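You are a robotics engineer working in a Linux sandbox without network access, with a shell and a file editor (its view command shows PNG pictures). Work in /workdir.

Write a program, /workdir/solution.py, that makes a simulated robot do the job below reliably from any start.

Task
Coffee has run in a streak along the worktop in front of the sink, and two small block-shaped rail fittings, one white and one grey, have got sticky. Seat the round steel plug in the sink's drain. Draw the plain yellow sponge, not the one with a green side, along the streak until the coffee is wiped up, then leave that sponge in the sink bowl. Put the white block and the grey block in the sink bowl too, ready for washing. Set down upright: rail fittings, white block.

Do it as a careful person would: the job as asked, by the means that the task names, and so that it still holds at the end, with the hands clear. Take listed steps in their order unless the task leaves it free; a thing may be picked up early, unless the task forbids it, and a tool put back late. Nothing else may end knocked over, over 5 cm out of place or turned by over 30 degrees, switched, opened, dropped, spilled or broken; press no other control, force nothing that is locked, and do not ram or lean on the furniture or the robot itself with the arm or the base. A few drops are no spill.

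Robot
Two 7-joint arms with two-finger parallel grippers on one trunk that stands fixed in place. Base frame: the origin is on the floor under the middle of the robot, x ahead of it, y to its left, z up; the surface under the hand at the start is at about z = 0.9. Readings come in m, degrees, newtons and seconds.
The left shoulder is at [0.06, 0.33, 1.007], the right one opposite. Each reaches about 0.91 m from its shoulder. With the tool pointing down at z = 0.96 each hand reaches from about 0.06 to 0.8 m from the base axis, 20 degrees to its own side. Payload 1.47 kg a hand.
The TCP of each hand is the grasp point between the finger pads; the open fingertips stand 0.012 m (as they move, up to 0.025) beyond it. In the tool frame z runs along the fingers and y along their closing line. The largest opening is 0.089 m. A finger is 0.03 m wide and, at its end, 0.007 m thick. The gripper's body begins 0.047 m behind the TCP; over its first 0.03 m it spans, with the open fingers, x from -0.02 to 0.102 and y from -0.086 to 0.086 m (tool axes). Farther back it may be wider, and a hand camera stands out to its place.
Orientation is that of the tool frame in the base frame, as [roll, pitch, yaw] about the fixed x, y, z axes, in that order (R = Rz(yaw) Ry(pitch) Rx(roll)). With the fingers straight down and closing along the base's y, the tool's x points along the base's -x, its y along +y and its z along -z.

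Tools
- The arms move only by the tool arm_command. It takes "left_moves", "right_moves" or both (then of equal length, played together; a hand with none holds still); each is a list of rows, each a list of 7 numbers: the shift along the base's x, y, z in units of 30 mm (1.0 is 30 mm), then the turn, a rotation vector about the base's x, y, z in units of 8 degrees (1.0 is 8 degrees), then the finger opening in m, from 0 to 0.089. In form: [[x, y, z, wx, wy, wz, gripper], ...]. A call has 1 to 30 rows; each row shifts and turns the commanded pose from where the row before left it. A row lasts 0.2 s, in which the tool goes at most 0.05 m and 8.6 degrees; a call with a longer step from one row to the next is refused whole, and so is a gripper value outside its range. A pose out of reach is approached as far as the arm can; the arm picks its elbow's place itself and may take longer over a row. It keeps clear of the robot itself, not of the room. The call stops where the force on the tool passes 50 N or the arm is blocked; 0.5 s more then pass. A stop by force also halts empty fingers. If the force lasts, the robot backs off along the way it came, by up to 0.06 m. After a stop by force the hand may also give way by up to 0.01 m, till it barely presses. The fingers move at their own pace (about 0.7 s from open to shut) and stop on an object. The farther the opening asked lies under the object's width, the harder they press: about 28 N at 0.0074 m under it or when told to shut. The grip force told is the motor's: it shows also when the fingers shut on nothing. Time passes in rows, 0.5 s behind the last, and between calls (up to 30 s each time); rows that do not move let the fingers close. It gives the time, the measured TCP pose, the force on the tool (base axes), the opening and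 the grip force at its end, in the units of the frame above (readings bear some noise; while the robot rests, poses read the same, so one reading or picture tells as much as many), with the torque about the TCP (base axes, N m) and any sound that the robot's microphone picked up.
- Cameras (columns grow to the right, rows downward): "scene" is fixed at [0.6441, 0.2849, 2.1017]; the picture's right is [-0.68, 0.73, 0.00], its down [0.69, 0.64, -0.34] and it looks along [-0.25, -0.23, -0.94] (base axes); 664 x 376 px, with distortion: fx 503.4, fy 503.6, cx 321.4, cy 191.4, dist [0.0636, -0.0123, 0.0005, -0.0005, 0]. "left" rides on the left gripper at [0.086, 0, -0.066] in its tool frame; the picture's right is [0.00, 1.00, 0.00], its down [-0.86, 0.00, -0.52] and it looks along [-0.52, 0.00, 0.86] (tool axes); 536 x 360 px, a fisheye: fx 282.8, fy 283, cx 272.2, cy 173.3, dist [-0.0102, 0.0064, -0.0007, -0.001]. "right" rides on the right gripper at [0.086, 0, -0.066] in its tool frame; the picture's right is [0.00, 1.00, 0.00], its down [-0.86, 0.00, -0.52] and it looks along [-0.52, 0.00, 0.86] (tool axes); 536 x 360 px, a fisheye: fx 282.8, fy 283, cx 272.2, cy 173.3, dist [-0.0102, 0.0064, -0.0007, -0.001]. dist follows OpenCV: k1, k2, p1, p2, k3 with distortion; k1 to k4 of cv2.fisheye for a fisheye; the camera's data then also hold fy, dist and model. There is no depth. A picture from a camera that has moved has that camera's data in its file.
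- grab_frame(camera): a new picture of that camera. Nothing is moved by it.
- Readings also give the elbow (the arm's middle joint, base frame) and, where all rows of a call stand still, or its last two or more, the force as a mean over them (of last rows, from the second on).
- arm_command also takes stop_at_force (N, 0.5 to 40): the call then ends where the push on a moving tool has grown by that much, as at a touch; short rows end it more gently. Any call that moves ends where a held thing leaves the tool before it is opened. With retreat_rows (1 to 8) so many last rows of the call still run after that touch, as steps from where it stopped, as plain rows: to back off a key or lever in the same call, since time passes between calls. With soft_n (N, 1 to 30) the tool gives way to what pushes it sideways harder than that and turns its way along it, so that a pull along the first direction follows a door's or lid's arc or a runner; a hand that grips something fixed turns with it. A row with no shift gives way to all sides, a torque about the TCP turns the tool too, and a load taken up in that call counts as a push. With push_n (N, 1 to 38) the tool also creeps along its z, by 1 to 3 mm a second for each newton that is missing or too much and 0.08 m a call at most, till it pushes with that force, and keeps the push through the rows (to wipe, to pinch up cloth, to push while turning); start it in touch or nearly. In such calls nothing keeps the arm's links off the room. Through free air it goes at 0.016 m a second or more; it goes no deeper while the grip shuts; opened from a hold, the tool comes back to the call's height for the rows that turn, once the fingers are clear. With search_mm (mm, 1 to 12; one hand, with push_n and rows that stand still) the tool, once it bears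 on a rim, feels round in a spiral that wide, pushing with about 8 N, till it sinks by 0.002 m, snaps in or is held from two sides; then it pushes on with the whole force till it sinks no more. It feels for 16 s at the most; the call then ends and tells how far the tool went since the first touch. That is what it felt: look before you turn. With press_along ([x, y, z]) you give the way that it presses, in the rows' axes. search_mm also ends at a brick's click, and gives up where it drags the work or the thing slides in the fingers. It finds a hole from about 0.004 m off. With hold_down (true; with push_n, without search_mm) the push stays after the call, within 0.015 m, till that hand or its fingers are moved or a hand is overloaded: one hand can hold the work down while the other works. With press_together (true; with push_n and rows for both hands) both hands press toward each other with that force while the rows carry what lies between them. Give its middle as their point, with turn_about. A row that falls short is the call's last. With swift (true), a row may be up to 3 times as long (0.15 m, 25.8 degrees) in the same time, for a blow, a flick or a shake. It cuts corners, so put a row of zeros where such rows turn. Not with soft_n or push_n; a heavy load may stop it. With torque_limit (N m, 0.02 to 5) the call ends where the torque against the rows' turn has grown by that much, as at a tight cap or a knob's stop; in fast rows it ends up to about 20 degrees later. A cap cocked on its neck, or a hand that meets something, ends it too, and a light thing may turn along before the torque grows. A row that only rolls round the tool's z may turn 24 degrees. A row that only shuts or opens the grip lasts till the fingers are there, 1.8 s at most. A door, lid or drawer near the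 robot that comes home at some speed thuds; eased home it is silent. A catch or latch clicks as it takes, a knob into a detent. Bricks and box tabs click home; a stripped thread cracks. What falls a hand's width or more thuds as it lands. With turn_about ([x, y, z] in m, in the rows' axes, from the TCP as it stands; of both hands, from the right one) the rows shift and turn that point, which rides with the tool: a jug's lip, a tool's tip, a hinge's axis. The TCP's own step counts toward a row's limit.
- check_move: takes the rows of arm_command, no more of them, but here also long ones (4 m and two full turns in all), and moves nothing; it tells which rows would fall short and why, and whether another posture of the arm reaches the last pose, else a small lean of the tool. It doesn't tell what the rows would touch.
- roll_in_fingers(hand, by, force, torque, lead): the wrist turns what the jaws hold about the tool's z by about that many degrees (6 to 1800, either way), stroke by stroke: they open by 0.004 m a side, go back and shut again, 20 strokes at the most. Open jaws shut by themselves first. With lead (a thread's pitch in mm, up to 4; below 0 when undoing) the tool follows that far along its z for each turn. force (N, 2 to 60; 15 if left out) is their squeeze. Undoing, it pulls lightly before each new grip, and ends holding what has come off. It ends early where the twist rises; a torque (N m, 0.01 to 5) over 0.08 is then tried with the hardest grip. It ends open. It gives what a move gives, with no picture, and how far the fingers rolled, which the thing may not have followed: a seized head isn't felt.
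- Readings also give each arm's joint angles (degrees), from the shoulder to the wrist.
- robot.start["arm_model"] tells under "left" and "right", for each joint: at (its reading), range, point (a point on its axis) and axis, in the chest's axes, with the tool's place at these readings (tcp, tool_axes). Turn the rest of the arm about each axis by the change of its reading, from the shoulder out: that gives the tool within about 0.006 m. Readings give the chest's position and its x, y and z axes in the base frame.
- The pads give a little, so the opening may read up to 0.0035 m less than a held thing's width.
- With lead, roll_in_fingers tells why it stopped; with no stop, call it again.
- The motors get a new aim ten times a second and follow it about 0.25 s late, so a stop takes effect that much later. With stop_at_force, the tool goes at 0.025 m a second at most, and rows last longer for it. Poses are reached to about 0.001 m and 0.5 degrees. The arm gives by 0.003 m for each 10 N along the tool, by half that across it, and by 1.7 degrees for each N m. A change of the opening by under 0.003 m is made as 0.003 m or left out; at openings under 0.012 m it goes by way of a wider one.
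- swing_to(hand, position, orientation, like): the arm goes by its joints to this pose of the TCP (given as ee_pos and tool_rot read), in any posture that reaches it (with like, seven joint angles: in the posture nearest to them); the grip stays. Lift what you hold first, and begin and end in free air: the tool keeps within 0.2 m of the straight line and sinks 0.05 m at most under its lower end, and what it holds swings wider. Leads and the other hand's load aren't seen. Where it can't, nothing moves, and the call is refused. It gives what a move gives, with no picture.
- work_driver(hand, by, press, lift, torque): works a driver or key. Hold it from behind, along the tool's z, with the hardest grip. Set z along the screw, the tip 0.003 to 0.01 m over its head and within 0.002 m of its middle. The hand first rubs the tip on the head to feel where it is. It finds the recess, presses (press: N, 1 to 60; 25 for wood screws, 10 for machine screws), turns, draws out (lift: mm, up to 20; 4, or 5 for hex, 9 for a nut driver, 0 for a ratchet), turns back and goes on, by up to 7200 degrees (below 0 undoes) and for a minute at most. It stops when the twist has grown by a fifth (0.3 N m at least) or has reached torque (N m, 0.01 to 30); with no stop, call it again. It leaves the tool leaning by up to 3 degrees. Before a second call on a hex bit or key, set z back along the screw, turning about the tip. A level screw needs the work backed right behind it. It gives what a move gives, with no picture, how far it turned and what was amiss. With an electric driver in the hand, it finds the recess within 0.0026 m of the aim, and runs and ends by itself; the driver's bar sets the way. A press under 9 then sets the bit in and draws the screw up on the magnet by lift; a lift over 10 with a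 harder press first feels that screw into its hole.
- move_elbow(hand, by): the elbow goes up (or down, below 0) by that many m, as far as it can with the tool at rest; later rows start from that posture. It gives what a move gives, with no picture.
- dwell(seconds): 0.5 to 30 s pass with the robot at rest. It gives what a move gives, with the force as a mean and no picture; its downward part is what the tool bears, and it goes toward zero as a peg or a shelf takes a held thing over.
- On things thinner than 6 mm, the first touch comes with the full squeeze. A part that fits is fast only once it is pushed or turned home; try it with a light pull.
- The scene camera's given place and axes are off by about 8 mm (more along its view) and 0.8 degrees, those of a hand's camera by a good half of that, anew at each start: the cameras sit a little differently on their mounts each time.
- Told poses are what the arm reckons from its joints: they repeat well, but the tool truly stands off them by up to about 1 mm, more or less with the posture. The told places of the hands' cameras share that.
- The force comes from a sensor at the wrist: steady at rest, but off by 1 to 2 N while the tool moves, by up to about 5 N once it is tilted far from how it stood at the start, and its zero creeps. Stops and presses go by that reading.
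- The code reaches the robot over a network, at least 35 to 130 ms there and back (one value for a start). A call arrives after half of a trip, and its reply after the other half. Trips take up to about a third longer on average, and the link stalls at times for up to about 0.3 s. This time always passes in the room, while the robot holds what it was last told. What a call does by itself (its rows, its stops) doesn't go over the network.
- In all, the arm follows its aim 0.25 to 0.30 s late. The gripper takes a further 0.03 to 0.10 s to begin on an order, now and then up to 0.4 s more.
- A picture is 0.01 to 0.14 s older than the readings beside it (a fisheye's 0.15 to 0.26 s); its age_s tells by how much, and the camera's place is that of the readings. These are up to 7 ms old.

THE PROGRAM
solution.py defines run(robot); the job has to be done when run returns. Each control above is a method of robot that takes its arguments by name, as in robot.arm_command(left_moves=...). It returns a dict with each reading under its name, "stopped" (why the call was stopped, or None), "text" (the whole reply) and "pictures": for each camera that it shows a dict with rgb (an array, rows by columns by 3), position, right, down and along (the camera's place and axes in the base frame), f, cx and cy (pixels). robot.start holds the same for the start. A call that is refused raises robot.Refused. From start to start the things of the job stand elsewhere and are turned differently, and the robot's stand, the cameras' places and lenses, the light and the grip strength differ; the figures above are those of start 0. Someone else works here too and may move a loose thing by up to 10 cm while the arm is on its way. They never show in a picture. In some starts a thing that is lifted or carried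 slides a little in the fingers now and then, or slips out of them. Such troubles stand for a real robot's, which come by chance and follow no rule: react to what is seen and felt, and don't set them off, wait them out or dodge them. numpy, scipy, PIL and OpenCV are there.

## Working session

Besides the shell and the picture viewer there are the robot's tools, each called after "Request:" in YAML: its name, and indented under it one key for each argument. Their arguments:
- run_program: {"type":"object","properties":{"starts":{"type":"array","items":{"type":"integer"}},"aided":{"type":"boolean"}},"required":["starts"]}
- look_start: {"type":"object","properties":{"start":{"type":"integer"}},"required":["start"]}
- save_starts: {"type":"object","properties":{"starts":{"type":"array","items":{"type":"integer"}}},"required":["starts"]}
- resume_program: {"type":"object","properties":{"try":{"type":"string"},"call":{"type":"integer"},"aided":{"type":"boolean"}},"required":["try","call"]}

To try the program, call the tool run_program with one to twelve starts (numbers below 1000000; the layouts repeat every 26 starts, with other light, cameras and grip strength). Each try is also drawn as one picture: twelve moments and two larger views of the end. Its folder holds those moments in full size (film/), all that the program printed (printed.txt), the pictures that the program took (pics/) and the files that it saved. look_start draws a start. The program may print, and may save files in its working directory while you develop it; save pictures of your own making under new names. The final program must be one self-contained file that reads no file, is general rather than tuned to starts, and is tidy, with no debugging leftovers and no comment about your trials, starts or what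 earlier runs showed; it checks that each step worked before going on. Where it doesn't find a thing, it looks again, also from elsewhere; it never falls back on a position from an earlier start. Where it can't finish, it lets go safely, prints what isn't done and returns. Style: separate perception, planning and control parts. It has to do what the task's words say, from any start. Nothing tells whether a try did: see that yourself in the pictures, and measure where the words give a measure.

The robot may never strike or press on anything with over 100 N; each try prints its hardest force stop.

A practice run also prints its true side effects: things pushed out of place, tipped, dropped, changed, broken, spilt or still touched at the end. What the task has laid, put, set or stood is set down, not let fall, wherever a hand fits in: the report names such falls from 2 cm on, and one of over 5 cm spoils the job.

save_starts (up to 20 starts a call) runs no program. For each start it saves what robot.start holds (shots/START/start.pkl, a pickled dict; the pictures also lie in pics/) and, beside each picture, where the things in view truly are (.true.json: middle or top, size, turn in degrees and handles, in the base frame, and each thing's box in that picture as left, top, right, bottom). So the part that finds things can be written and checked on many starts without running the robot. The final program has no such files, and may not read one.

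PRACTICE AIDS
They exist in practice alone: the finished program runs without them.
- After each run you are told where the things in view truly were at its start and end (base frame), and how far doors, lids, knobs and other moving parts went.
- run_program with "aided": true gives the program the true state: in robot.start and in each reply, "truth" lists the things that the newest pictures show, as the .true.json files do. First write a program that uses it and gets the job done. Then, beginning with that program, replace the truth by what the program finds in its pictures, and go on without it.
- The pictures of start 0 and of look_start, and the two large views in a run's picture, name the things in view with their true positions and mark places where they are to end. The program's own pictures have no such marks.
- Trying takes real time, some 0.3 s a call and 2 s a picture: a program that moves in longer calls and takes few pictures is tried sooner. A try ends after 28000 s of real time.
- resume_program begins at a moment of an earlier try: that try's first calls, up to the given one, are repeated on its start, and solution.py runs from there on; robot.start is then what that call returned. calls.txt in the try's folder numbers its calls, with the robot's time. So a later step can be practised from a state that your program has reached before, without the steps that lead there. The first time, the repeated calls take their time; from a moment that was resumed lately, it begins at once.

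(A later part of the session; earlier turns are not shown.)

```bash
cd /workdir; cat src/a_head.py src/e_control.py
```

```text
"""Plug the sink, wipe up the coffee, and put the sponge and both rail fittings in the bowl.

The file has five parts: shapes of the things, perception, planning, control and the job.
Lengths are in metres and angles in degrees, in the robot's base frame. A tool pose is
[x, y, z, yaw, tilt, side]: yaw is not wrapped, so it also tells how the wrist is wound up.
"""
import copy
import itertools
from dataclasses import dataclass, replace

import cv2
import numpy as np
from scipy.ndimage import map_coordinates, minimum_filter1d
from scipy.optimize import least_squares, minimize
from scipy.spatial.transform import Rotation


class Trouble(Exception):
    """A step did not work out."""


class OutOfReach(Trouble):
    """There is no room for the hand round a thing."""


# ======================================================================================
# Shapes of the things
# ======================================================================================

HANDS = ("left", "right")
OPEN, FINGER_HALF_WIDTH = 0.089, 0.015
CAMERA_ON_TOOL = np.array([0.086, 0.0, -0.066])

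WORKTOP_Z = 0.900
BOARD_Z = WORKTOP_Z + 0.004             # the steel drainboard lies on the worktop
FLOOR_Z = BOARD_Z - 0.150               # the floor of the bowl

# The sink unit, measured from its drain.
DRAIN_RADIUS, STRAINER_HEIGHT = 0.035, 0.002
DRAIN_RINGS = ((0.0, 0.004), (0.0115, 0.002), (0.0210, 0.003), (0.0275, 0.002), (0.0350, 0.0015))
BOWL_HALF = np.array([0.170, 0.150])
BOWL_CORNER = 0.050
SINK_LOW, SINK_HIGH = np.array([-0.232, -0.237]), np.array([0.275, 0.645])
WORKTOP_FRONT, UPSTAND, WALL = -0.290, 0.291, 0.305
UPSTAND_HEIGHT = 0.042
TAP = (                                 # tubes: (radius, points as x, y, height over the board)
    (0.026, [(0.221, 0.189, 0.000), (0.221, 0.189, 0.045)]),
    (0.018, [(0.221, 0.189, 0.045), (0.221, 0.189, 0.115)]),
    (0.025, [(0.218, 0.188, 0.036), (0.180, 0.145, 0.097)]),
    (0.010, [(0.178, 0.149, 0.099), (0.114, 0.184, 0.094)]),
    (0.014, [(0.221, 0.189, 0.085), (0.221, 0.189, 0.300), (0.212, 0.181, 0.335),
             (0.190, 0.160, 0.362), (0.160, 0.132, 0.370), (0.128, 0.102, 0.356),
             (0.104, 0.080, 0.323), (0.089, 0.066, 0.273)]),
)

PLUG_RADIUS, PLUG_THICKNESS = 0.0335, 0.004
KNOB_RADIUS, PLUG_HEIGHT = 0.008, 0.017
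PLUG, SPONGE, WHITE, GREY = "plug", "yellow sponge", "white block", "grey block"
BLOCKS = (WHITE, GREY)
SIZES = {PLUG: (2 * PLUG_RADIUS, 2 * PLUG_RADIUS, PLUG_HEIGHT), SPONGE: (0.090, 0.056, 0.032),
         WHITE: (0.056, 0.040, 0.044), GREY: (0.048, 0.040, 0.046)}
SQUASHED_SPONGE = 0.045                 # its width in the fingers
OVERHANG = {WHITE: 0.0025}              # its top plate stands out over its body

COLOURS = {                             # hue, how far it may be off, least saturation
    "red": (355, 18, 0.50), "blue": (230, 20, 0.50), "teal": (186, 20, 0.17),
    "green": (135, 42, 0.13), "yellow": (45, 10, 0.60),
}


@dataclass(frozen=True)
class Standing:
    """A tall loose thing that the arms have to keep away from."""
    profile: list           # rows of (height, half length, half width) of its oval body
    tubes: list = ()        # (radius, points) of parts that stand out
    colour: str = ""
    marks: list = ()        # rows of (x, y, z, radius) of balls that fill its coloured parts


def round_body(*rows):
    return [(height, radius, radius) for height, radius in rows]


BOTTLES = {
    "water bottle": Standing(
        round_body((0, 0.035), (0.185, 0.035), (0.232, 0.017), (0.257, 0.017)),
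        colour="blue", marks=[(0, 0, 0.249, 0.016)]),
    "red spray": Standing(
        [(0, 0.046, 0.025), (0.100, 0.046, 0.025), (0.126, 0.040, 0.023), (0.169, 0.016, 0.016),
         (0.204, 0.016, 0.016)],
        [(0.014, [(-0.032, 0, 0.201), (-0.007, 0, 0.216), (0.046, 0, 0.217)]),
         (0.008, [(0.026, 0, 0.206), (0.039, 0, 0.172)])],
        colour="red",
        marks=[(0.028, 0, 0.030, 0.018), (0.028, 0, 0.095, 0.019), (0.012, 0, 0.140, 0.020),
               (0, 0, 0.180, 0.016), (-0.015, 0, 0.210, 0.014), (0.015, 0, 0.218, 0.012),
               (0.040, 0, 0.219, 0.008), (0.033, 0, 0.188, 0.005)]),
    "white spray": Standing(
        [(0, 0.055, 0.030), (0.115, 0.055, 0.030), (0.145, 0.048, 0.028), (0.195, 0.020, 0.020),
         (0.235, 0.020, 0.020)],
        [(0.020, [(-0.040, 0, 0.245), (0.053, 0, 0.249)]),
         (0.012, [(0.030, 0, 0.238), (0.046, 0, 0.196)])],
        colour="teal",
        marks=[(0.006 + 0.023 * np.cos(angle), 0.026, 0.067 + 0.030 * np.sin(angle), 0.001)
               for angle in np.arange(8) * np.pi / 4]
        + [(-0.025, 0.025, 0.074, 0.004), (-0.005, 0.027, 0.067, 0.004)]),
    "floor cleaner": Standing(
        round_body((0, 0.043), (0.160, 0.043), (0.236, 0.022), (0.266, 0.022)),
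        colour="red", marks=[(0, 0, 0.2515, 0.016)]),
    "toilet cleaner": Standing(
        round_body((0, 0.040), (0.165, 0.040), (0.230, 0.020), (0.260, 0.020), (0.292, 0.005)),
        colour="red", marks=[(0, 0, 0.271, 0.009), (0, 0, 0.287, 0.004)]),
}
TUB, TUB_RIM_RADIUS, TUB_RIM_HEIGHT = "washing tub", 0.109, 0.150
STANDING = {**BOTTLES, TUB: Standing(round_body((0, 0.108), (0.150, 0.115), (0.260, 0.115)))}


@dataclass
class Thing:
    """Where something stands: the middle of its foot, and the heading of its long side."""
    name: str
    foot: np.ndarray
    yaw: float = 0.0
    size: tuple = (0.0, 0.0, 0.0)
    score: float = 0.0

    def points(self, local):
        return np.asarray(local, float) @ turn_z(self.yaw).T + self.foot

    def local(self, points):
        return (points - self.foot) @ turn_z(self.yaw)


def turn_z(degrees):
    return Rotation.from_euler("z", degrees, degrees=True).as_matrix()


def tool_axes(pose):
    """The tool's axes (as columns) for one pose or an array of poses."""
    pose = np.asarray(pose, float)
    angles = pose[..., 3:].reshape(-1, 3) * [1, -1, 1]
    axes = Rotation.from_euler("ZYX", angles, degrees=True).as_matrix() * [-1, 1, -1]
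    return axes.reshape(pose.shape[:-1] + (3, 3))


def wrap(angle, period=360.0):
    return (angle + period / 2) % period - period / 2


def length(vectors):
    return np.linalg.norm(vectors, axis=-1)


def lattice(*axes):
    """Every combination of the given values, one to a row."""
    return np.stack(np.meshgrid(*axes, indexing="ij"), -1).reshape(-1, len(axes)).astype(float)


def circle(count):
    angles = np.linspace(0, 2 * np.pi, count, endpoint=False)
    return np.stack([np.cos(angles), np.sin(angles), np.zeros(count)], 1)


def inside_bowl(offsets):
    """How far points, given from the drain, lie inside the bowl's wall."""
    beyond = np.abs(offsets[..., :2]) - (BOWL_HALF - BOWL_CORNER)
    return BOWL_CORNER - length(np.maximum(beyond, 0)) - np.minimum(beyond.max(-1), 0)


def surface_z(offset):
    """The height of what a thing stands on at this place, given from the drain."""
    if inside_bowl(offset) > 0:
        return FLOOR_Z
    on_board = ((SINK_LOW < offset[:2]) & (offset[:2] < SINK_HIGH)).all()
    return BOARD_Z if on_board else WORKTOP_Z


# ======================================================================================
# Control
# ======================================================================================

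SQUEEZED = {PLUG: 0.008, SPONGE: 0.040, WHITE: 0.025, GREY: 0.025}      # the openings asked for
WIPING_PUSH = 7.0                       # newtons
MOST_CREEP = 20.0                       # degrees that a joint may be off its usual angle
LEAST_GRIP = 3.0                        # newtons; fingers that reach their opening read less


class Hand:
    """Moves one arm and keeps track of its readings and of what it holds."""

    def __init__(self, robot, name):
        self.robot, self.name = robot, name
        start = robot.start
        self.arm = Kinematics(start["arm_model"][name], np.array(start["chest position"]),
                              start["chest axes"])
        self.mount, self.cast = np.zeros(6), np.ones(3)     # its camera's mounting error and colour cast
        self.grip = OPEN
        self.hold = None
        self._note(start, 0.0)
        self.first_pose = self.pose

    def _note(self, reply, rough_yaw):
        turn = Rotation.from_euler("xyz", reply[f"{self.name}_tool_rot"], degrees=True)
        angles = Rotation.from_matrix(turn.as_matrix() * [-1, 1, -1]).as_euler("ZYX", degrees=True)
        self.pose = np.array([*reply[f"{self.name}_ee_pos"], rough_yaw + wrap(angles[0] - rough_yaw),
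                              -angles[1], angles[2]])
        self.joints = np.radians(reply[f"{self.name}_joint angles"])
        self.opening = reply[f"{self.name}_opening"]
        self.gripping = reply[f"{self.name}_finger_force"] > LEAST_GRIP

    def _call(self, control, rough_yaw, **arguments):
        try:
            reply = control(**arguments)
        except self.robot.Refused as refusal:
            raise Trouble(f"the robot refused: {refusal}") from refusal
        self._note(reply, rough_yaw)
        if self.hold and not self.gripping:         # a thing that only slid is soon felt again
            self._note(self.robot.dwell(seconds=1.5), rough_yaw)
        if self.hold and not self.gripping:
            name, self.hold = self.hold.thing.name, None
            raise Trouble(f"the {name} slipped out of the fingers")
        return reply["stopped"]

    def balls(self):
        return self.hold.balls if self.hold else gripper_balls(self.opening)

    def step_through(self, poses, **options):
        """Go through these poses, one to a row. Tells why the arm stopped early, if it did."""
        poses = np.vstack([self.pose, poses])
        turns = Rotation.from_matrix(tool_axes(poses))
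        rows = np.column_stack([np.diff(poses[:, :3], axis=0) / 0.030,
                                (turns[1:] * turns[:-1].inv()).as_rotvec(degrees=True) / 8,
                                np.full(len(poses) - 1, self.grip)])
        for first in range(0, len(rows), 30):
            yaws = poses[first:first + 31, 3]
            stopped = self._call(self.robot.arm_command, (yaws.min() + yaws.max()) / 2,
                                 **{f"{self.name}_moves": rows[first:first + 30].tolist()}, **options)
            if stopped:
                return stopped
        return None

    def _arrive(self, goal, stopped):
        if stopped:
            raise Trouble(f"the {self.name} arm was stopped on its way: {stopped}")
        if pose_distance(self.pose, goal) > 0.012:
            raise Trouble(f"the {self.name} arm fell short of its goal")

    def slide_to(self, pose, step=0.010, **options):
        self._arrive(pose, self.step_through(densify([self.pose, pose], step)[1:], **options))

    def feel_toward(self, pose, force, step=0.003):
        """Go slowly toward a pose. Tells whether a touch ended the move."""
        return bool(self.step_through(densify([self.pose, pose], step)[1:], stop_at_force=force))

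    def follow(self, route):
        """Go along a planned route, the slower the tighter it is."""
        room = minimum_filter1d(route.clearance, 15, mode="nearest")[1:]
        steps = np.diff(route.poses, axis=0)
        rows = np.maximum(length(steps * POSE_SCALE) / np.clip(1.3 * room, 0.006, 0.036),
                          np.abs(steps[:, 3:]).sum(1) / 7.5)
        clock = np.concatenate([[0], np.cumsum(rows + 1e-9)])
        ticks = np.linspace(0, clock[-1], int(clock[-1]) + 2)[1:]
        poses = np.column_stack([np.interp(ticks, clock, column) for column in route.poses.T])
        self._arrive(route.poses[-1], self.step_through(poses))

    def usual_posture(self, pose):
        """The joint angles with which the arm would reach a pose straight from its first one."""
        return self.arm.follow(self.arm.rest, densify([self.first_pose, pose], 0.01)[None])[0][0, -1]

    def has_crept(self):
        return np.degrees(np.abs(self.joints - self.usual_posture(self.pose)).max()) > MOST_CREEP

    def swing_to(self, pose):
        """Go by the joints through free air to a pose, and end in the usual posture for it."""
        orientation = Rotation.from_matrix(tool_axes(pose)).as_euler("xyz", degrees=True)
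        self._arrive(pose, self._call(self.robot.swing_to, pose[3], hand=self.name,
                                      position=pose[:3].tolist(), orientation=orientation.tolist(),
                                      like=np.degrees(self.usual_posture(pose)).tolist()))

    def move_elbow(self, rise):
        self._arrive(self.pose, self._call(self.robot.move_elbow, self.pose[3], hand=self.name, by=rise))

        if opening != self.grip:
            self.grip = float(opening)
            self.step_through([self.pose])

    def view(self, picture):
        view = View(picture, self.name, self.pose, self.balls())
        view.set_mount(self.mount)
        view.set_cast(self.cast)
        return view

    def look(self):
        self._call(self.robot.dwell, self.pose[3], seconds=0.5)
        return self.view(self.robot.grab_frame(camera=self.name)["pictures"][self.name])

    def take(self, thing, grasp):
        """From the grasp's entry: close on the thing and come back with it, or else without it."""
        try:
            if self.feel_toward(grasp.pose, 5, step=0.006) and length((self.pose - grasp.pose)[:3]) > 0.008:
                raise Trouble(f"the fingers met something on their way round the {thing.name}")
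            self.set_grip(SQUEEZED[thing.name])
            if not self.gripping or not grasp.width - 0.008 < self.opening < grasp.opening - 0.004:
                raise Trouble(f"the fingers got no proper hold of the {thing.name}")
            self.hold = Hold(thing, replace(grasp, pose=self.pose))
            for pose in grasp.way_out:
                self.slide_to(pose)
        finally:
            if not self.hold:
                self.release(grasp.opening, grasp.entry)

    def set_down(self, place):
        """From over the place: lower the load till it stands, let go and draw back."""
        if not self.feel_toward(raised(place.pose, -0.015), 4):
            raise Trouble(f"the {self.hold.thing.name} did not come to stand")
        self.release(place.opening, place.entry)

    def release(self, opening, retreat):
        self.hold = None
        self.set_grip(opening)
        self.slide_to(retreat)

    def wipe(self, start, end):
        """From over the start: bring the sponge down, draw it along with a steady push, lift it."""
        self.slide_to(raised(start, HOVER), step=0.015)
        try:
            if not self.feel_toward(raised(start, -0.012), 3):
                raise Trouble("the sponge did not meet the worktop")
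            self.slide_to(raised(end, self.pose[2] - end[2]), step=0.012, push_n=WIPING_PUSH)
        finally:
            self.slide_to(raised(self.pose, 0.06), step=0.015)
```

```bash
cd /workdir; cat src/f_job.py
```

```text
# ======================================================================================
# The job
# ======================================================================================

@dataclass(frozen=True)
class Area:
    """A part of the kitchen: its corners and the poses to look at it from, given from the drain."""
    low: tuple
    high: tuple
    z: float
    hand: str
    viewpoints: list

    @property
    def region(self):
        return self.low, self.high, self.z


DRAINBOARD = Area((-0.30, 0.10), (0.28, 0.56), BOARD_Z, "left", [
    (-0.08, 0.20, 0.46, 5, 0, 0), (0.04, 0.24, 0.48, 10, 12, 0), (-0.06, 0.22, 0.47, 20, 25, 0),
    (-0.12, 0.42, 0.47, 5, 0, 0), (-0.19, 0.24, 0.42, 5, 0, 0)])
BOTTLE_CORNER = Area((-0.22, 0.18), (0.29, 0.66), BOARD_Z, "left", [
    (-0.02, 0.40, 0.51, 5, 25, 0), (0.07, 0.25, 0.51, 35, 25, 0), (-0.03, 0.04, 0.39, 50, 22, 0)])
WORKTOP = Area((-0.30, -0.62), (0.30, 0.00), WORKTOP_Z, "right", [
    (-0.04, -0.20, 0.40, -25, 10, 0), (-0.09, -0.36, 0.42, -22, 10, 0), (-0.19, -0.14, 0.36, -5, -8, 0)])
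BOWL = Area((-0.19, -0.17), (0.19, 0.17), FLOOR_Z, "left", [
    (-0.07, 0.03, 0.22, 5, 0, 0), (-0.08, -0.04, 0.30, 30, 0, 0), (-0.03, 0.02, 0.28, 70, 5, 0)])
DRAIN_VIEWPOINTS = {
    "left": [(-0.02, 0.04, 0.37, 45, 10, 0), (-0.02, 0, 0.20, 90, 0, 0), (0, 0, 0.11, 0, 20, 0)],
    "right": [(-0.02, -0.02, 0.15, -80, 0, 0), (-0.02, -0.04, 0.22, 0, 15, 0)]}
STAIN_VIEWPOINT = (-0.185, -0.13, 0.326, -5, -15, 0)
MIRROR = {"left": np.ones(6), "right": np.array([1, -1, 1, -1, 1, -1])}
SHIFTS = np.array([(0, 0, 0, 0, 0, 0), (-0.03, -0.03, 0.02, 20, 5, 0), (-0.04, 0.03, 0.03, 40, -8, 0)])
PARKED = {"left": np.array([0.30, 0.40, 1.22, 10, 0, 0]), "right": np.array([0.30, -0.45, 1.17, -25, 0, 0])}
FREE_AIR = 0.06
ELBOW_RISES = (0, 0.20, -0.04)
UNSEEN_CORNERS = ((0.13, 0.47, (0.32, 0.36, 0.27)), (0.17, -0.45, (0.26, 0.38, 0.26)))

WIPE = "coffee"
STEPS = {PLUG: "seating the plug in the drain", WIPE: "wiping up the coffee",
         SPONGE: "leaving the sponge in the bowl", WHITE: "standing the white block in the bowl",
         GREY: "standing the grey block in the bowl"}
SEATED_WITHIN = 0.005
MOST_STROKES, MOST_SETBACKS = 6, 10


class Job:
    """Ties seeing, planning and moving together, and knows what is left to do."""

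    def __init__(self, robot):
        self.robot = robot
        self.hands = {name: Hand(robot, name) for name in HANDS}
        self.drain = self.space = self.stain = None
        self.things = {}                # where the things that are not in a hand were last seen
        self.fresh = set()              # those that have been seen since anything happened near them
        self.failed_grasps = []
        self.order, self.done = list(STEPS), set()

    def hand_for(self, name):
        return self.hands["right" if name == SPONGE else "left"]

    def others(self, name=None):
        return [thing for thing in self.things.values() if thing.name != name]

    def planner(self, hand, without=None):
        return Planner(hand.arm, self.space.with_things(self.others(without)))

    # ---- getting about

    def travel(self, hand, goal):
        route = self.planner(hand).route(hand.joints, hand.pose, goal, hand.balls())
        if route is None:
            raise OutOfReach(f"the {hand.name} arm has no free way")
        hand.follow(route)

    def park(self, hand):
        parked = PARKED[hand.name]
        try:
            if pose_distance(hand.pose, parked) > 0.02:
                self.travel(hand, parked)
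        except OutOfReach:              # in free air, only a joint at its stop can be in the way
            if self.space.tool_clearance(densify([hand.pose, parked]), hand.balls()).min() < FREE_AIR:
                raise
            hand.swing_to(parked)

    def unwind(self, hand):
        """Going to and fro lets the joints creep toward their stops. Undo that in good time."""
        if hand.has_crept():
            self.park(hand)
            hand.swing_to(PARKED[hand.name])

    def make_room_for(self, hand):
        for other in self.hands.values():
            if other is not hand:
                self.park(other)

    def look_from(self, hand, viewpoints, shift):
        """Pictures from those of the viewpoints that the hand can get to, shifted a little."""
        self.make_room_for(hand)
        self.unwind(hand)
        views = []
        for viewpoint in viewpoints:
            try:
                self.travel(hand, np.array([*self.drain, 0, 0, 0]) + viewpoint + shift * MIRROR[hand.name])
            except OutOfReach:
                continue
            if not hand.hold:
                hand.set_grip(OPEN)
            views.append(hand.look())
        return views

    # ---- finding things

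    def find_sink(self):
        """Find the drain roughly. Gives the pictures that it took."""
        pictures = self.robot.start["pictures"]
        views = [View(pictures["scene"], "scene")]
        views += [hand.view(pictures[hand.name]) for hand in self.hands.values()]
        for turn in (20, 20, 20, None):
            self.drain = find_drain(views)
            if self.drain is not None:
                return views
            if turn:
                for hand, side in zip(self.hands.values(), (1, -1)):
                    hand.slide_to(hand.pose + [-0.02, 0.02 * side, 0.02, turn * side, 0, 0], step=0.012)
                    views.append(hand.look())
        raise Trouble("the sink's drain is not in sight")

    def calibrate_cameras(self, views):
        """Correct the drain's place, the hand cameras and these views. Tells whether they sufficed."""
        self.drain, mounts, sightings = calibrate(views, self.drain)
        for name, hand in self.hands.items():
            hand.mount, hand.cast = mounts[name], colour_cast(taken_by(sightings, name), self.drain)
            for view in taken_by(views, name):
                view.set_mount(hand.mount)
                view.set_cast(hand.cast)
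        return all(len(taken_by(sightings, name)) >= 3 for name in HANDS)

    def get_bearings(self):
        """Find the sink, calibrate the hand cameras on its drain and map the tall things."""
        views = self.find_sink()
        unseen = [Thing("", np.array([*self.drain[:2] + (x, y), WORKTOP_Z]), size=size)
                  for x, y, size in UNSEEN_CORNERS]
        self.space = Workspace(self.drain, []).with_things(unseen)
        viewpoints = {"right": DRAIN_VIEWPOINTS["right"] + WORKTOP.viewpoints,
                      "left": DRAINBOARD.viewpoints + BOTTLE_CORNER.viewpoints + DRAIN_VIEWPOINTS["left"]}
        for shift in SHIFTS:
            for name, poses in viewpoints.items():
                views += self.look_from(self.hands[name], poses, shift)
            calibrated = self.calibrate_cameras(views)
            own = {name: taken_by(views, name) for name in HANDS}
            standing = [find_tub(own["right"], self.drain, WORKTOP.region)]
            for name in BOTTLES:
                standing.append(find_bottle(own["left"], name, self.drain, BOTTLE_CORNER.region,
                                            list(filter(None, standing))))
            if calibrated and all(standing):
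                break
        if not calibrated:
            raise Trouble("the hand cameras do not see the drain")
        self.space = Workspace(self.drain, filter(None, standing))
        self.note(own["left"], [PLUG, *BLOCKS], DRAINBOARD)
        self.note(own["right"], [SPONGE], WORKTOP)

    def note(self, views, names, area):
        """Remember those of the named things that the pictures show in an area."""
        unsought = [thing for thing in self.things.values() if thing.name not in names]
        found = find_things(views, names, self.drain, area.region, unsought) if views else []
        self.things.update({thing.name: thing for thing in found})
        self.fresh = self.fresh - set(names) | {thing.name for thing in found}

    def find(self, name):
        """Look for a thing in all the areas, and again from elsewhere, unless it was just seen."""
        areas = [WORKTOP, BOWL, DRAINBOARD] if name == SPONGE else [DRAINBOARD, BOWL, WORKTOP]
        for shift, area in itertools.product(SHIFTS, areas):
            if name in self.fresh:
                break
            names = {name} | (set(BLOCKS) - self.done if area is DRAINBOARD else set())
            views = self.look_from(self.hands[area.hand], area.viewpoints, shift)
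            self.note(views, sorted(names), area)
        if name not in self.fresh:
            raise Trouble(f"the {name} is not to be found")
        return self.things[name]

    def look_for_stain(self, brownness):
        """The stained points of the worktop, from the first viewpoint that shows it."""
        hand = self.hands["right"]
        for shift in SHIFTS:
            for view in self.look_from(hand, [STAIN_VIEWPOINT], shift):
                stain = find_stain(view, self.drain, brownness)
                if stain is not None:
                    return stain
        raise Trouble("the worktop before the sink is not in sight")

    # ---- handling things

    def plan_to_pick(self, hand, thing):
        """A grasp and the route to it. Where there is none, the elbow is tried higher and lower."""
        self.make_room_for(hand)
        for rise in ELBOW_RISES:
            if rise:
                self.park(hand)
                hand.move_elbow(rise)
            plan = plan_pick(self.planner(hand, thing.name), hand.joints, hand.pose, thing,
                             self.others(thing.name), self.failed_grasps)
            if plan:
                return plan
        raise OutOfReach(f"there is no room for the hand round the {thing.name}")

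    def pick_up(self, name):
        hand, doubted = self.hand_for(name), None
        for _ in range(4):
            thing = self.find(name)
            self.fresh.discard(name)
            grasp, route = self.plan_to_pick(hand, thing)
            hand.set_grip(grasp.opening)
            hand.follow(route)
            if still_there(hand.look(), thing) or (doubted and length(doubted.foot - thing.foot) < 0.004):
                self.failed_grasps.append(grasp.pose)
                hand.take(thing, grasp)
                self.failed_grasps.pop()
                del self.things[name]
                return
            doubted = thing
        raise Trouble(f"the {name} does not stay in its place")

    def put_in_bowl(self, hand):
        hold = hand.hold
        self.make_room_for(hand)
        plan = plan_put(self.planner(hand), hand.joints, hand.pose, hold, self.others())
        if plan is None:
            raise Trouble(f"there is no room in the bowl for the {hold.thing.name}")
        place, route = plan
        hand.follow(route)
        hand.set_down(place)
        self.things[hold.thing.name] = hold.thing_at(place.pose)

    def check_bowl(self, name, hand):
        """See that this thing, and all that went into the bowl before it, stand as they should."""
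        names, views = sorted(self.done - {WIPE} | {name}), [hand.look()]
        for shift in SHIFTS:
            views += self.look_from(hand, BOWL.viewpoints * MIRROR[hand.name], shift)
            self.note(views, names, BOWL)
            amiss = set(names) - self.fresh
            if length(self.things[PLUG].foot - self.drain) > SEATED_WITHIN:
                amiss.add(PLUG)
            if not amiss:
                break
        self.done = (self.done | {name}) - amiss
        self.fresh = self.fresh - set(BLOCKS)
        if amiss:
            raise Trouble(f"not in its place in the bowl: {', '.join(sorted(amiss))}")

    def bring(self, name):
        hand = self.hand_for(name)
        if not hand.hold:
            self.pick_up(name)
        self.put_in_bowl(hand)
        self.check_bowl(name, hand)

    def wipe_up(self):
        """Wipe till the worktop looks clean after two strokes in a row."""
        hand = self.hand_for(SPONGE)
        if self.stain is None:
            stain = self.look_for_stain(COFFEE)
            if not len(stain):
                raise Trouble("there is no coffee in sight")
            self.stain = stain
        if not hand.hold:
            self.pick_up(SPONGE)
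        clean_looks = 0
        for stroke in range(MOST_STROKES):
            start, end = wiping_stroke(hand.hold, self.drain, self.stain, 0.002 + 0.003 * (stroke % 2))
            self.travel(hand, raised(start, 0.08))
            hand.wipe(start, end)
            clean_looks = 0 if len(self.look_for_stain(COFFEE_FILM)) else clean_looks + 1
            if clean_looks == 2:
                break
        if not clean_looks and len(self.look_for_stain(COFFEE)):
            self.put_in_bowl(hand)
            raise Trouble("coffee is left on the worktop")
        self.done.add(WIPE)

    # ---- the whole

    def left_to_do(self):
        return [step for step in self.order if step not in self.done]

    def work(self):
        self.get_bearings()
        setbacks = 0
        while self.left_to_do():
            step = self.left_to_do()[0]
            try:
                if step == WIPE:
                    self.wipe_up()
                else:
                    self.bring(step)
            except Trouble as trouble:
                print(f"Setback in {STEPS[step]}: {trouble}")
                setbacks += 1
                if setbacks == MOST_SETBACKS:
                    raise
                if isinstance(trouble, OutOfReach) and step in BLOCKS and not self.hand_for(step).hold:
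                    self.order.append(self.order.pop(self.order.index(step)))

    def withdraw(self):
        """Set down whatever is still held, and take the hands away."""
        for hand in self.hands.values():
            try:
                if hand.hold:
                    opening, above = hand.hold.grasp.opening, hand.pose
                    if hand.feel_toward(raised(above, FLOOR_Z - above[2]), 4, step=0.005):
                        hand.release(opening, above)
                if self.space:
                    self.park(hand)
            except Trouble as trouble:
                print(f"The {hand.name} hand is not clear: {trouble}")


def run(robot):
    job = Job(robot)
    try:
        job.work()
    except Trouble as trouble:
        print(f"Stopped: {trouble}")
    job.withdraw()
    for step in job.left_to_do():
        print(f"Not done: {STEPS[step]}")
```

View /workdir/runs/024_start277/film.png

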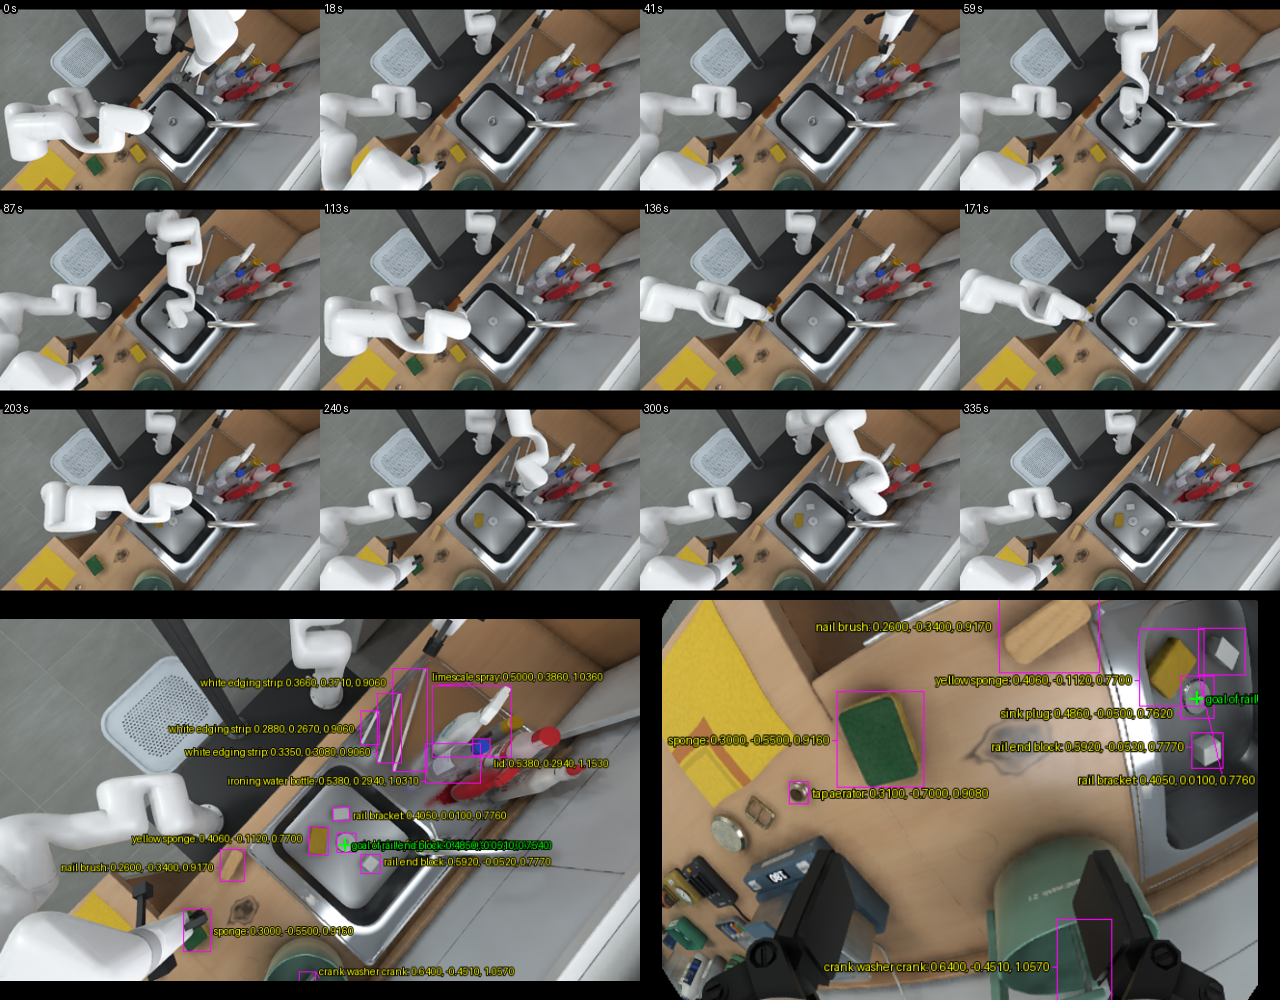

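```bash
cd /workdir/runs/024_start277; ls pics | tail -50; ls pics/*.json | head -2; cat /workdir/dev/pics.py
```

```text
137_right.json
137_right.png
144_right.json
144_right.png
148_right.json
148_right.png
152_right.json
152_right.png
155_right.json
155_right.png
160_left.json
160_left.png
163_left.json
163_left.png
166_left.json
166_left.png
170_left.json
170_left.png
173_left.json
173_left.png
177_left.json
177_left.png
189_left.json
189_left.png
193_left.json
193_left.png
197_left.json
197_left.png
200_left.json
200_left.png
203_left.json
203_left.png
206_left.json
206_left.png
210_left.json
210_left.png
213_left.json
213_left.png
216_left.json
216_left.png
221_left.json
221_left.png
233_left.json
233_left.png
237_left.json
237_left.png
240_left.json
240_left.png
243_left.json
243_left.png
pics/000_left.json
pics/000_right.json
from data import *
_d=pickle.load(open('/workdir/runs/018_start233/data.pkl','rb'))[5]
CT=tool_axes(_d['tool']).T@Rotation.from_matrix(np.array([_d['pic'][k] for k in('right','down','along')]).T).as_matrix()
def loadp(run,opening=OPEN):
    """views from the pics folder of any run"""
    V={}
    for f in sorted(glob.glob(f'/workdir/runs/{run}/pics/*.png')):
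        p=json.load(open(f[:-3]+'json'));p['rgb']=cv2.imread(f)[...,::-1].copy();n,cam=os.path.basename(f)[:-4].split('_')
        if cam=='scene': V[-1]=View(p,cam);continue
        R=Rotation.from_matrix(np.array([p[k] for k in('right','down','along')]).T).as_matrix()@CT.T
        a=Rotation.from_matrix(R*[-1,1,-1]).as_euler('ZYX',degrees=True)
        tool=np.r_[p['position']-R@CAMERA_ON_TOOL,a[0],-a[1],a[2]]
        V[int(n) if int(n) else (-2 if cam=='left' else -3)]=View(p,cam,tool,gripper_balls(opening))
    first=[V[k] for k in sorted(V) if k<=60]
    c,M,n=calibrate(first,find_drain([V[-1],V[-2],V[-3]]))
    for v in V.values():
        if v.camera in M: v.set_mount(M[v.camera])
    return V,c,n
```

```bash
cd /workdir; cat src/c_plan.py
```

```text
# ======================================================================================
# Planning
# ======================================================================================

class Kinematics:
    """One arm, for many postures at once (joint angles in radians)."""

    def __init__(self, model, chest, chest_axes):
        to_base = np.asarray(chest_axes, float)
        self.rest = np.radians(model["at"])
        self.limits = np.radians(model["range"])
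        self.points = np.asarray(model["point"]) @ to_base + chest
        self.axes = np.asarray(model["axis"]) @ to_base
        self.axes /= length(self.axes)[:, None]
        self.tcp = np.asarray(model["tcp"]) @ to_base + chest
        self.tool = Rotation.from_matrix((np.asarray(model["tool_axes"]) @ to_base).T).as_matrix()
        self.skews = [np.cross(np.eye(3), axis) for axis in self.axes]
        self.link_balls = self._link_balls()

    def _link_balls(self):
        """Balls round the links at rest, as rows of (last joint before it, x, y, z, radius)."""
        shoulder, elbow, wrist, flange = self.points[[1, 3, 5, 6]]
        back = self.axes[4] * np.sign(self.axes[4] @ (elbow - wrist))
        up = -self.tool[:, 2]
        head = flange + up * ((wrist - flange) @ up)
        aside = self.axes[5] * np.sign(self.axes[5, 1] * shoulder[1])
        balls = [(2, shoulder + (elbow - shoulder) * t, 0.075) for t in (0.5, 0.75, 1.0)]
        balls += [(2, elbow + aside * 0.05, 0.065)]
        balls += [(3, wrist + back * 0.33, 0.065), (3, wrist + back * 0.27, 0.055)]
        balls += [(4, wrist + back * t, 0.046) for t in (0.21, 0.17, 0.13)]
        balls += [(4, wrist + back * t + aside * s, 0.040) for t, s in
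                  ((0.17, 0.035), (0.13, 0.060), (0.09, 0.068), (0.045, 0.065), (0.0, 0.060))]
        balls += [(5, wrist + (head - wrist) * t, 0.045) for t in (0.0, 0.33, 0.67)]
        return np.array([(joint, *centre, radius) for joint, centre, radius in balls])

    def frames(self, joints):
        """The turn and shift of every link from where it is at rest."""
        change = joints - self.rest
        turn, shift = np.eye(3), np.zeros(3)
        turns, shifts = [], []
        for i, skew in enumerate(self.skews):
            angle = change[..., i, None, None]
            own = np.eye(3) + np.sin(angle) * skew + (1 - np.cos(angle)) * (skew @ skew)
            shift = shift + (turn @ (self.points[i] - own @ self.points[i])[..., None])[..., 0]
            turn = turn @ own
            turns.append(turn)
            shifts.append(shift)
        return np.stack(turns, -3), np.stack(shifts, -2)

    def balls(self, joints):
        turns, shifts = self.frames(joints)
        link = self.link_balls[:, 0].astype(int)
        centres = (turns[..., link, :, :] @ self.link_balls[:, 1:4, None])[..., 0]
        return centres + shifts[..., link, :], self.link_balls[:, 4]

    def follow(self, joints, paths):
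        """The postures along paths of poses, by least joint motion as the robot takes them.

        Also gives how far the tool falls short at each pose."""
        aims = tool_axes(paths)
        joints = np.broadcast_to(joints, (len(paths), 7))
        postures, misses = [], []
        for step in range(paths.shape[1]):
            for _ in range(2):
                turns, shifts = self.frames(joints)
                tcp = turns[:, 6] @ self.tcp + shifts[:, 6]
                tool = turns[:, 6] @ self.tool
                pivots = (turns @ self.points[..., None])[..., 0] + shifts
                axes = (turns @ self.axes[..., None])[..., 0]
                rates = np.concatenate([np.cross(axes, tcp[:, None] - pivots), 0.2 * axes], -1)
                twist = np.cross(tool, aims[:, step], axis=1).sum(-1) / 2
                error = np.concatenate([paths[:, step, :3] - tcp, 0.2 * twist], -1)
                normal = rates.transpose(0, 2, 1) @ rates + 1e-4 * np.eye(6)
                change = (rates @ np.linalg.solve(normal, error[..., None]))[..., 0]
                joints = joints + np.clip(change, -0.3, 0.3)
            postures.append(joints)
            misses.append(length(error))
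        return np.stack(postures, 1), np.stack(misses, 1)

    def room_in_joints(self, joints):
        """The least distance of any joint from its stop or from a stretched elbow, in degrees."""
        room = np.minimum(joints - self.limits[:, 0], self.limits[:, 1] - joints).min(-1)
        return np.degrees(np.minimum(room, joints[..., 3] - np.radians(22)))


def fingertip_reach(opening):
    """How far the fingertips stand beyond the TCP: they swing on links of 55 mm."""
    return np.sqrt(0.055 ** 2 - (opening / 2 - 0.009) ** 2) - 0.030


def gripper_balls(opening):
    """Balls round the gripper, as rows of (x, y, z, radius) in the tool frame."""
    tip, pad = fingertip_reach(opening), opening / 2
    knee = [np.interp(opening, [0, 0.04, OPEN], values)
            for values in ([0.045, 0.062, 0.078], [-0.042, -0.049, -0.068])]
    root = np.array([pad + 0.008, tip - 0.040])
    finger = [(x, pad + 0.0035, tip - 0.004, 0.0045) for x in (-0.012, -0.004, 0.004, 0.012)]
    finger += [(x, pad + 0.007, tip - z, 0.0075)
               for x in (-0.010, 0, 0.010) for z in (0.015, 0.026, 0.037)]
    finger += [(x, *(root + (knee - root) * 0.3), 0.008) for x in (-0.007, 0.007)]
    finger += [(x, *(root + (knee - root) * t), 0.009) for x in (-0.005, 0.005) for t in (0.55, 0.8, 1)]
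    finger += [(x, pad + 0.005, tip - 0.055, 0.008) for x in (-0.009, 0.009)]
    finger += [(0, (knee[0] + 0.047) / 2, knee[1] - 0.009, 0.009)]
    balls = finger + [(x, -y, z, r) for x, y, z, r in finger]
    balls += [(x, y, -0.057, 0.012) for x in (-0.012, 0.012) for y in np.linspace(-0.042, 0.042, 6)]
    balls += [(0, y * (0.054 - r), z, r) for y in (-1, 0, 1)
              for z, r in ((-0.075, 0.027), (-0.095, 0.031), (-0.115, 0.034), (-0.135, 0.037))]
    balls += [(0, 0, z, 0.041) for z in (-0.160, -0.185, -0.210, -0.235, -0.258)]
    balls += [(0, y, -0.165, 0.013) for y in (-0.045, 0.045)]
    balls += [(-0.047, y, z, 0.014) for y in (-0.007, 0.007) for z in (-0.088, -0.110)]
    balls += [(0.094, 0, -0.080, 0.021)]
    balls += [(0.080 - 0.040 * t, 0, -0.093 - 0.026 * t, 0.009) for t in (0, 0.33, 0.67, 1)]
    return np.array(balls)


def load_balls(thing, pose):
    """Balls round a box-shaped thing that the tool holds at this pose, in the tool frame."""
    size = np.array(thing.size)
    radius = min(0.008, size[2] / 2)
    spans = [np.linspace(radius, s - radius, int(s / 0.02) + 2) for s in size]
    centres = thing.points(lattice(*spans) - size * [0.5, 0.5, 0])
    return np.column_stack([(centres - pose[:3]) @ tool_axes(pose), np.full(len(centres), radius)])


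def tube_distance(points, start, end, radius):
    """The distance to a round rod, made a little longer so that bends have no gaps."""
    span = length(end - start)
    offsets = points - (start + end) / 2
    along = offsets @ (end - start) / span
    across = length(offsets - along[..., None] * (end - start) / span)
    return joined_distance(across - radius, np.abs(along) - span / 2 - 0.25 * radius)


def body_distance(local, profile):
    """The distance to an upright body of oval sections."""
    height, half_length, half_width = profile.T
    long, wide = (np.interp(local[..., 2], height, half) for half in (half_length, half_width))
    slope = np.interp(local[..., 2], (height[1:] + height[:-1]) / 2,
                      np.diff(half_length) / np.diff(height))
    beyond = np.maximum(np.abs(local[..., 0]) - (long - wide), 0)
    sideways = (np.hypot(beyond, local[..., 1]) - wide) / np.hypot(1, slope)
    return joined_distance(sideways, local[..., 2] - height[-1])


def joined_distance(first, second):
    """The distance to what lies behind two surfaces that meet at a right angle."""
    outside = np.hypot(np.maximum(first, 0), np.maximum(second, 0))
    return outside + np.minimum(np.maximum(first, second), 0)


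class Workspace:
    """A grid of the distance to the nearest obstacle, round the sink."""
    CELL, FAR = 0.005, 0.11

    def __init__(self, drain, standing):
        self.drain = drain
        self.low = np.array([drain[0] - 0.44, drain[1] - 0.66, FLOOR_Z - 0.02])
        shape = (np.array([0.80, 1.40, 0.66]) / self.CELL).astype(int)
        self.ticks = [low + self.CELL * np.arange(n) for low, n in zip(self.low, shape)]
        x, y, z = (t.astype(np.float32) for t in np.meshgrid(*self.ticks, indexing="ij", sparse=True))
        x, y = x - np.float32(drain[0]), y - np.float32(drain[1])
        hollow = np.maximum(inside_bowl(np.stack(np.broadcast_arrays(x, y), -1)), WORKTOP_FRONT - x)
        self.grid = joined_distance(hollow.astype(np.float32), z - BOARD_Z)
        upstand = joined_distance(UPSTAND - x, z - (WORKTOP_Z + UPSTAND_HEIGHT))
        for distance in (z - FLOOR_Z, WALL - x, upstand, self.FAR):
            np.minimum(self.grid, distance, out=self.grid)
        for radius, points in TAP:
            self.add_tube(radius, np.array(points) + [drain[0], drain[1], BOARD_Z])
        for thing in standing:
            self.add_standing(thing)

    def _add(self, low, high, distance):
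        window = tuple(slice(*np.searchsorted(t, [a - self.FAR, b + self.FAR]))
                       for t, a, b in zip(self.ticks, low, high))
        points = np.stack(np.meshgrid(*(t[w] for t, w in zip(self.ticks, window)), indexing="ij"), -1)
        self.grid[window] = np.minimum(self.grid[window], distance(points))

    def add_tube(self, radius, points):
        for start, end in zip(points, points[1:]):
            self._add(np.minimum(start, end) - radius, np.maximum(start, end) + radius,
                      lambda p: tube_distance(p, start, end, radius))

    def add_standing(self, thing):
        shape = STANDING[thing.name]
        profile = np.array(shape.profile)
        reach, top = profile[:, 1].max(), profile[-1, 0]
        self._add(thing.foot - [reach, reach, 0], thing.foot + [reach, reach, top],
                  lambda p: body_distance(thing.local(p), profile))
        for radius, points in shape.tubes:
            self.add_tube(radius, thing.points(points))

    def add_box(self, thing):
        half = np.array(thing.size) / 2

        def distance(points):
            beyond = np.abs(thing.local(points) - [0, 0, half[2]]) - half
            return length(np.maximum(beyond, 0)) + np.minimum(beyond.max(-1), 0)
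        self._add(thing.foot - length(half), thing.foot + 2 * length(half), distance)

    def with_things(self, things):
        """A copy in which these small things are obstacles, too."""
        other = copy.copy(self)
        other.grid = self.grid.copy()
        for thing in things:
            other.add_box(thing)
        return other

    def distance(self, points):
        cells = np.moveaxis((points - self.low) / self.CELL, -1, 0)
        return map_coordinates(self.grid, cells, order=1, mode="nearest")

    def tool_clearance(self, poses, balls):
        centres = balls[:, :3] @ np.swapaxes(tool_axes(poses), -1, -2) + poses[..., None, :3]
        return (self.distance(centres) - balls[:, 3]).min(-1)
```

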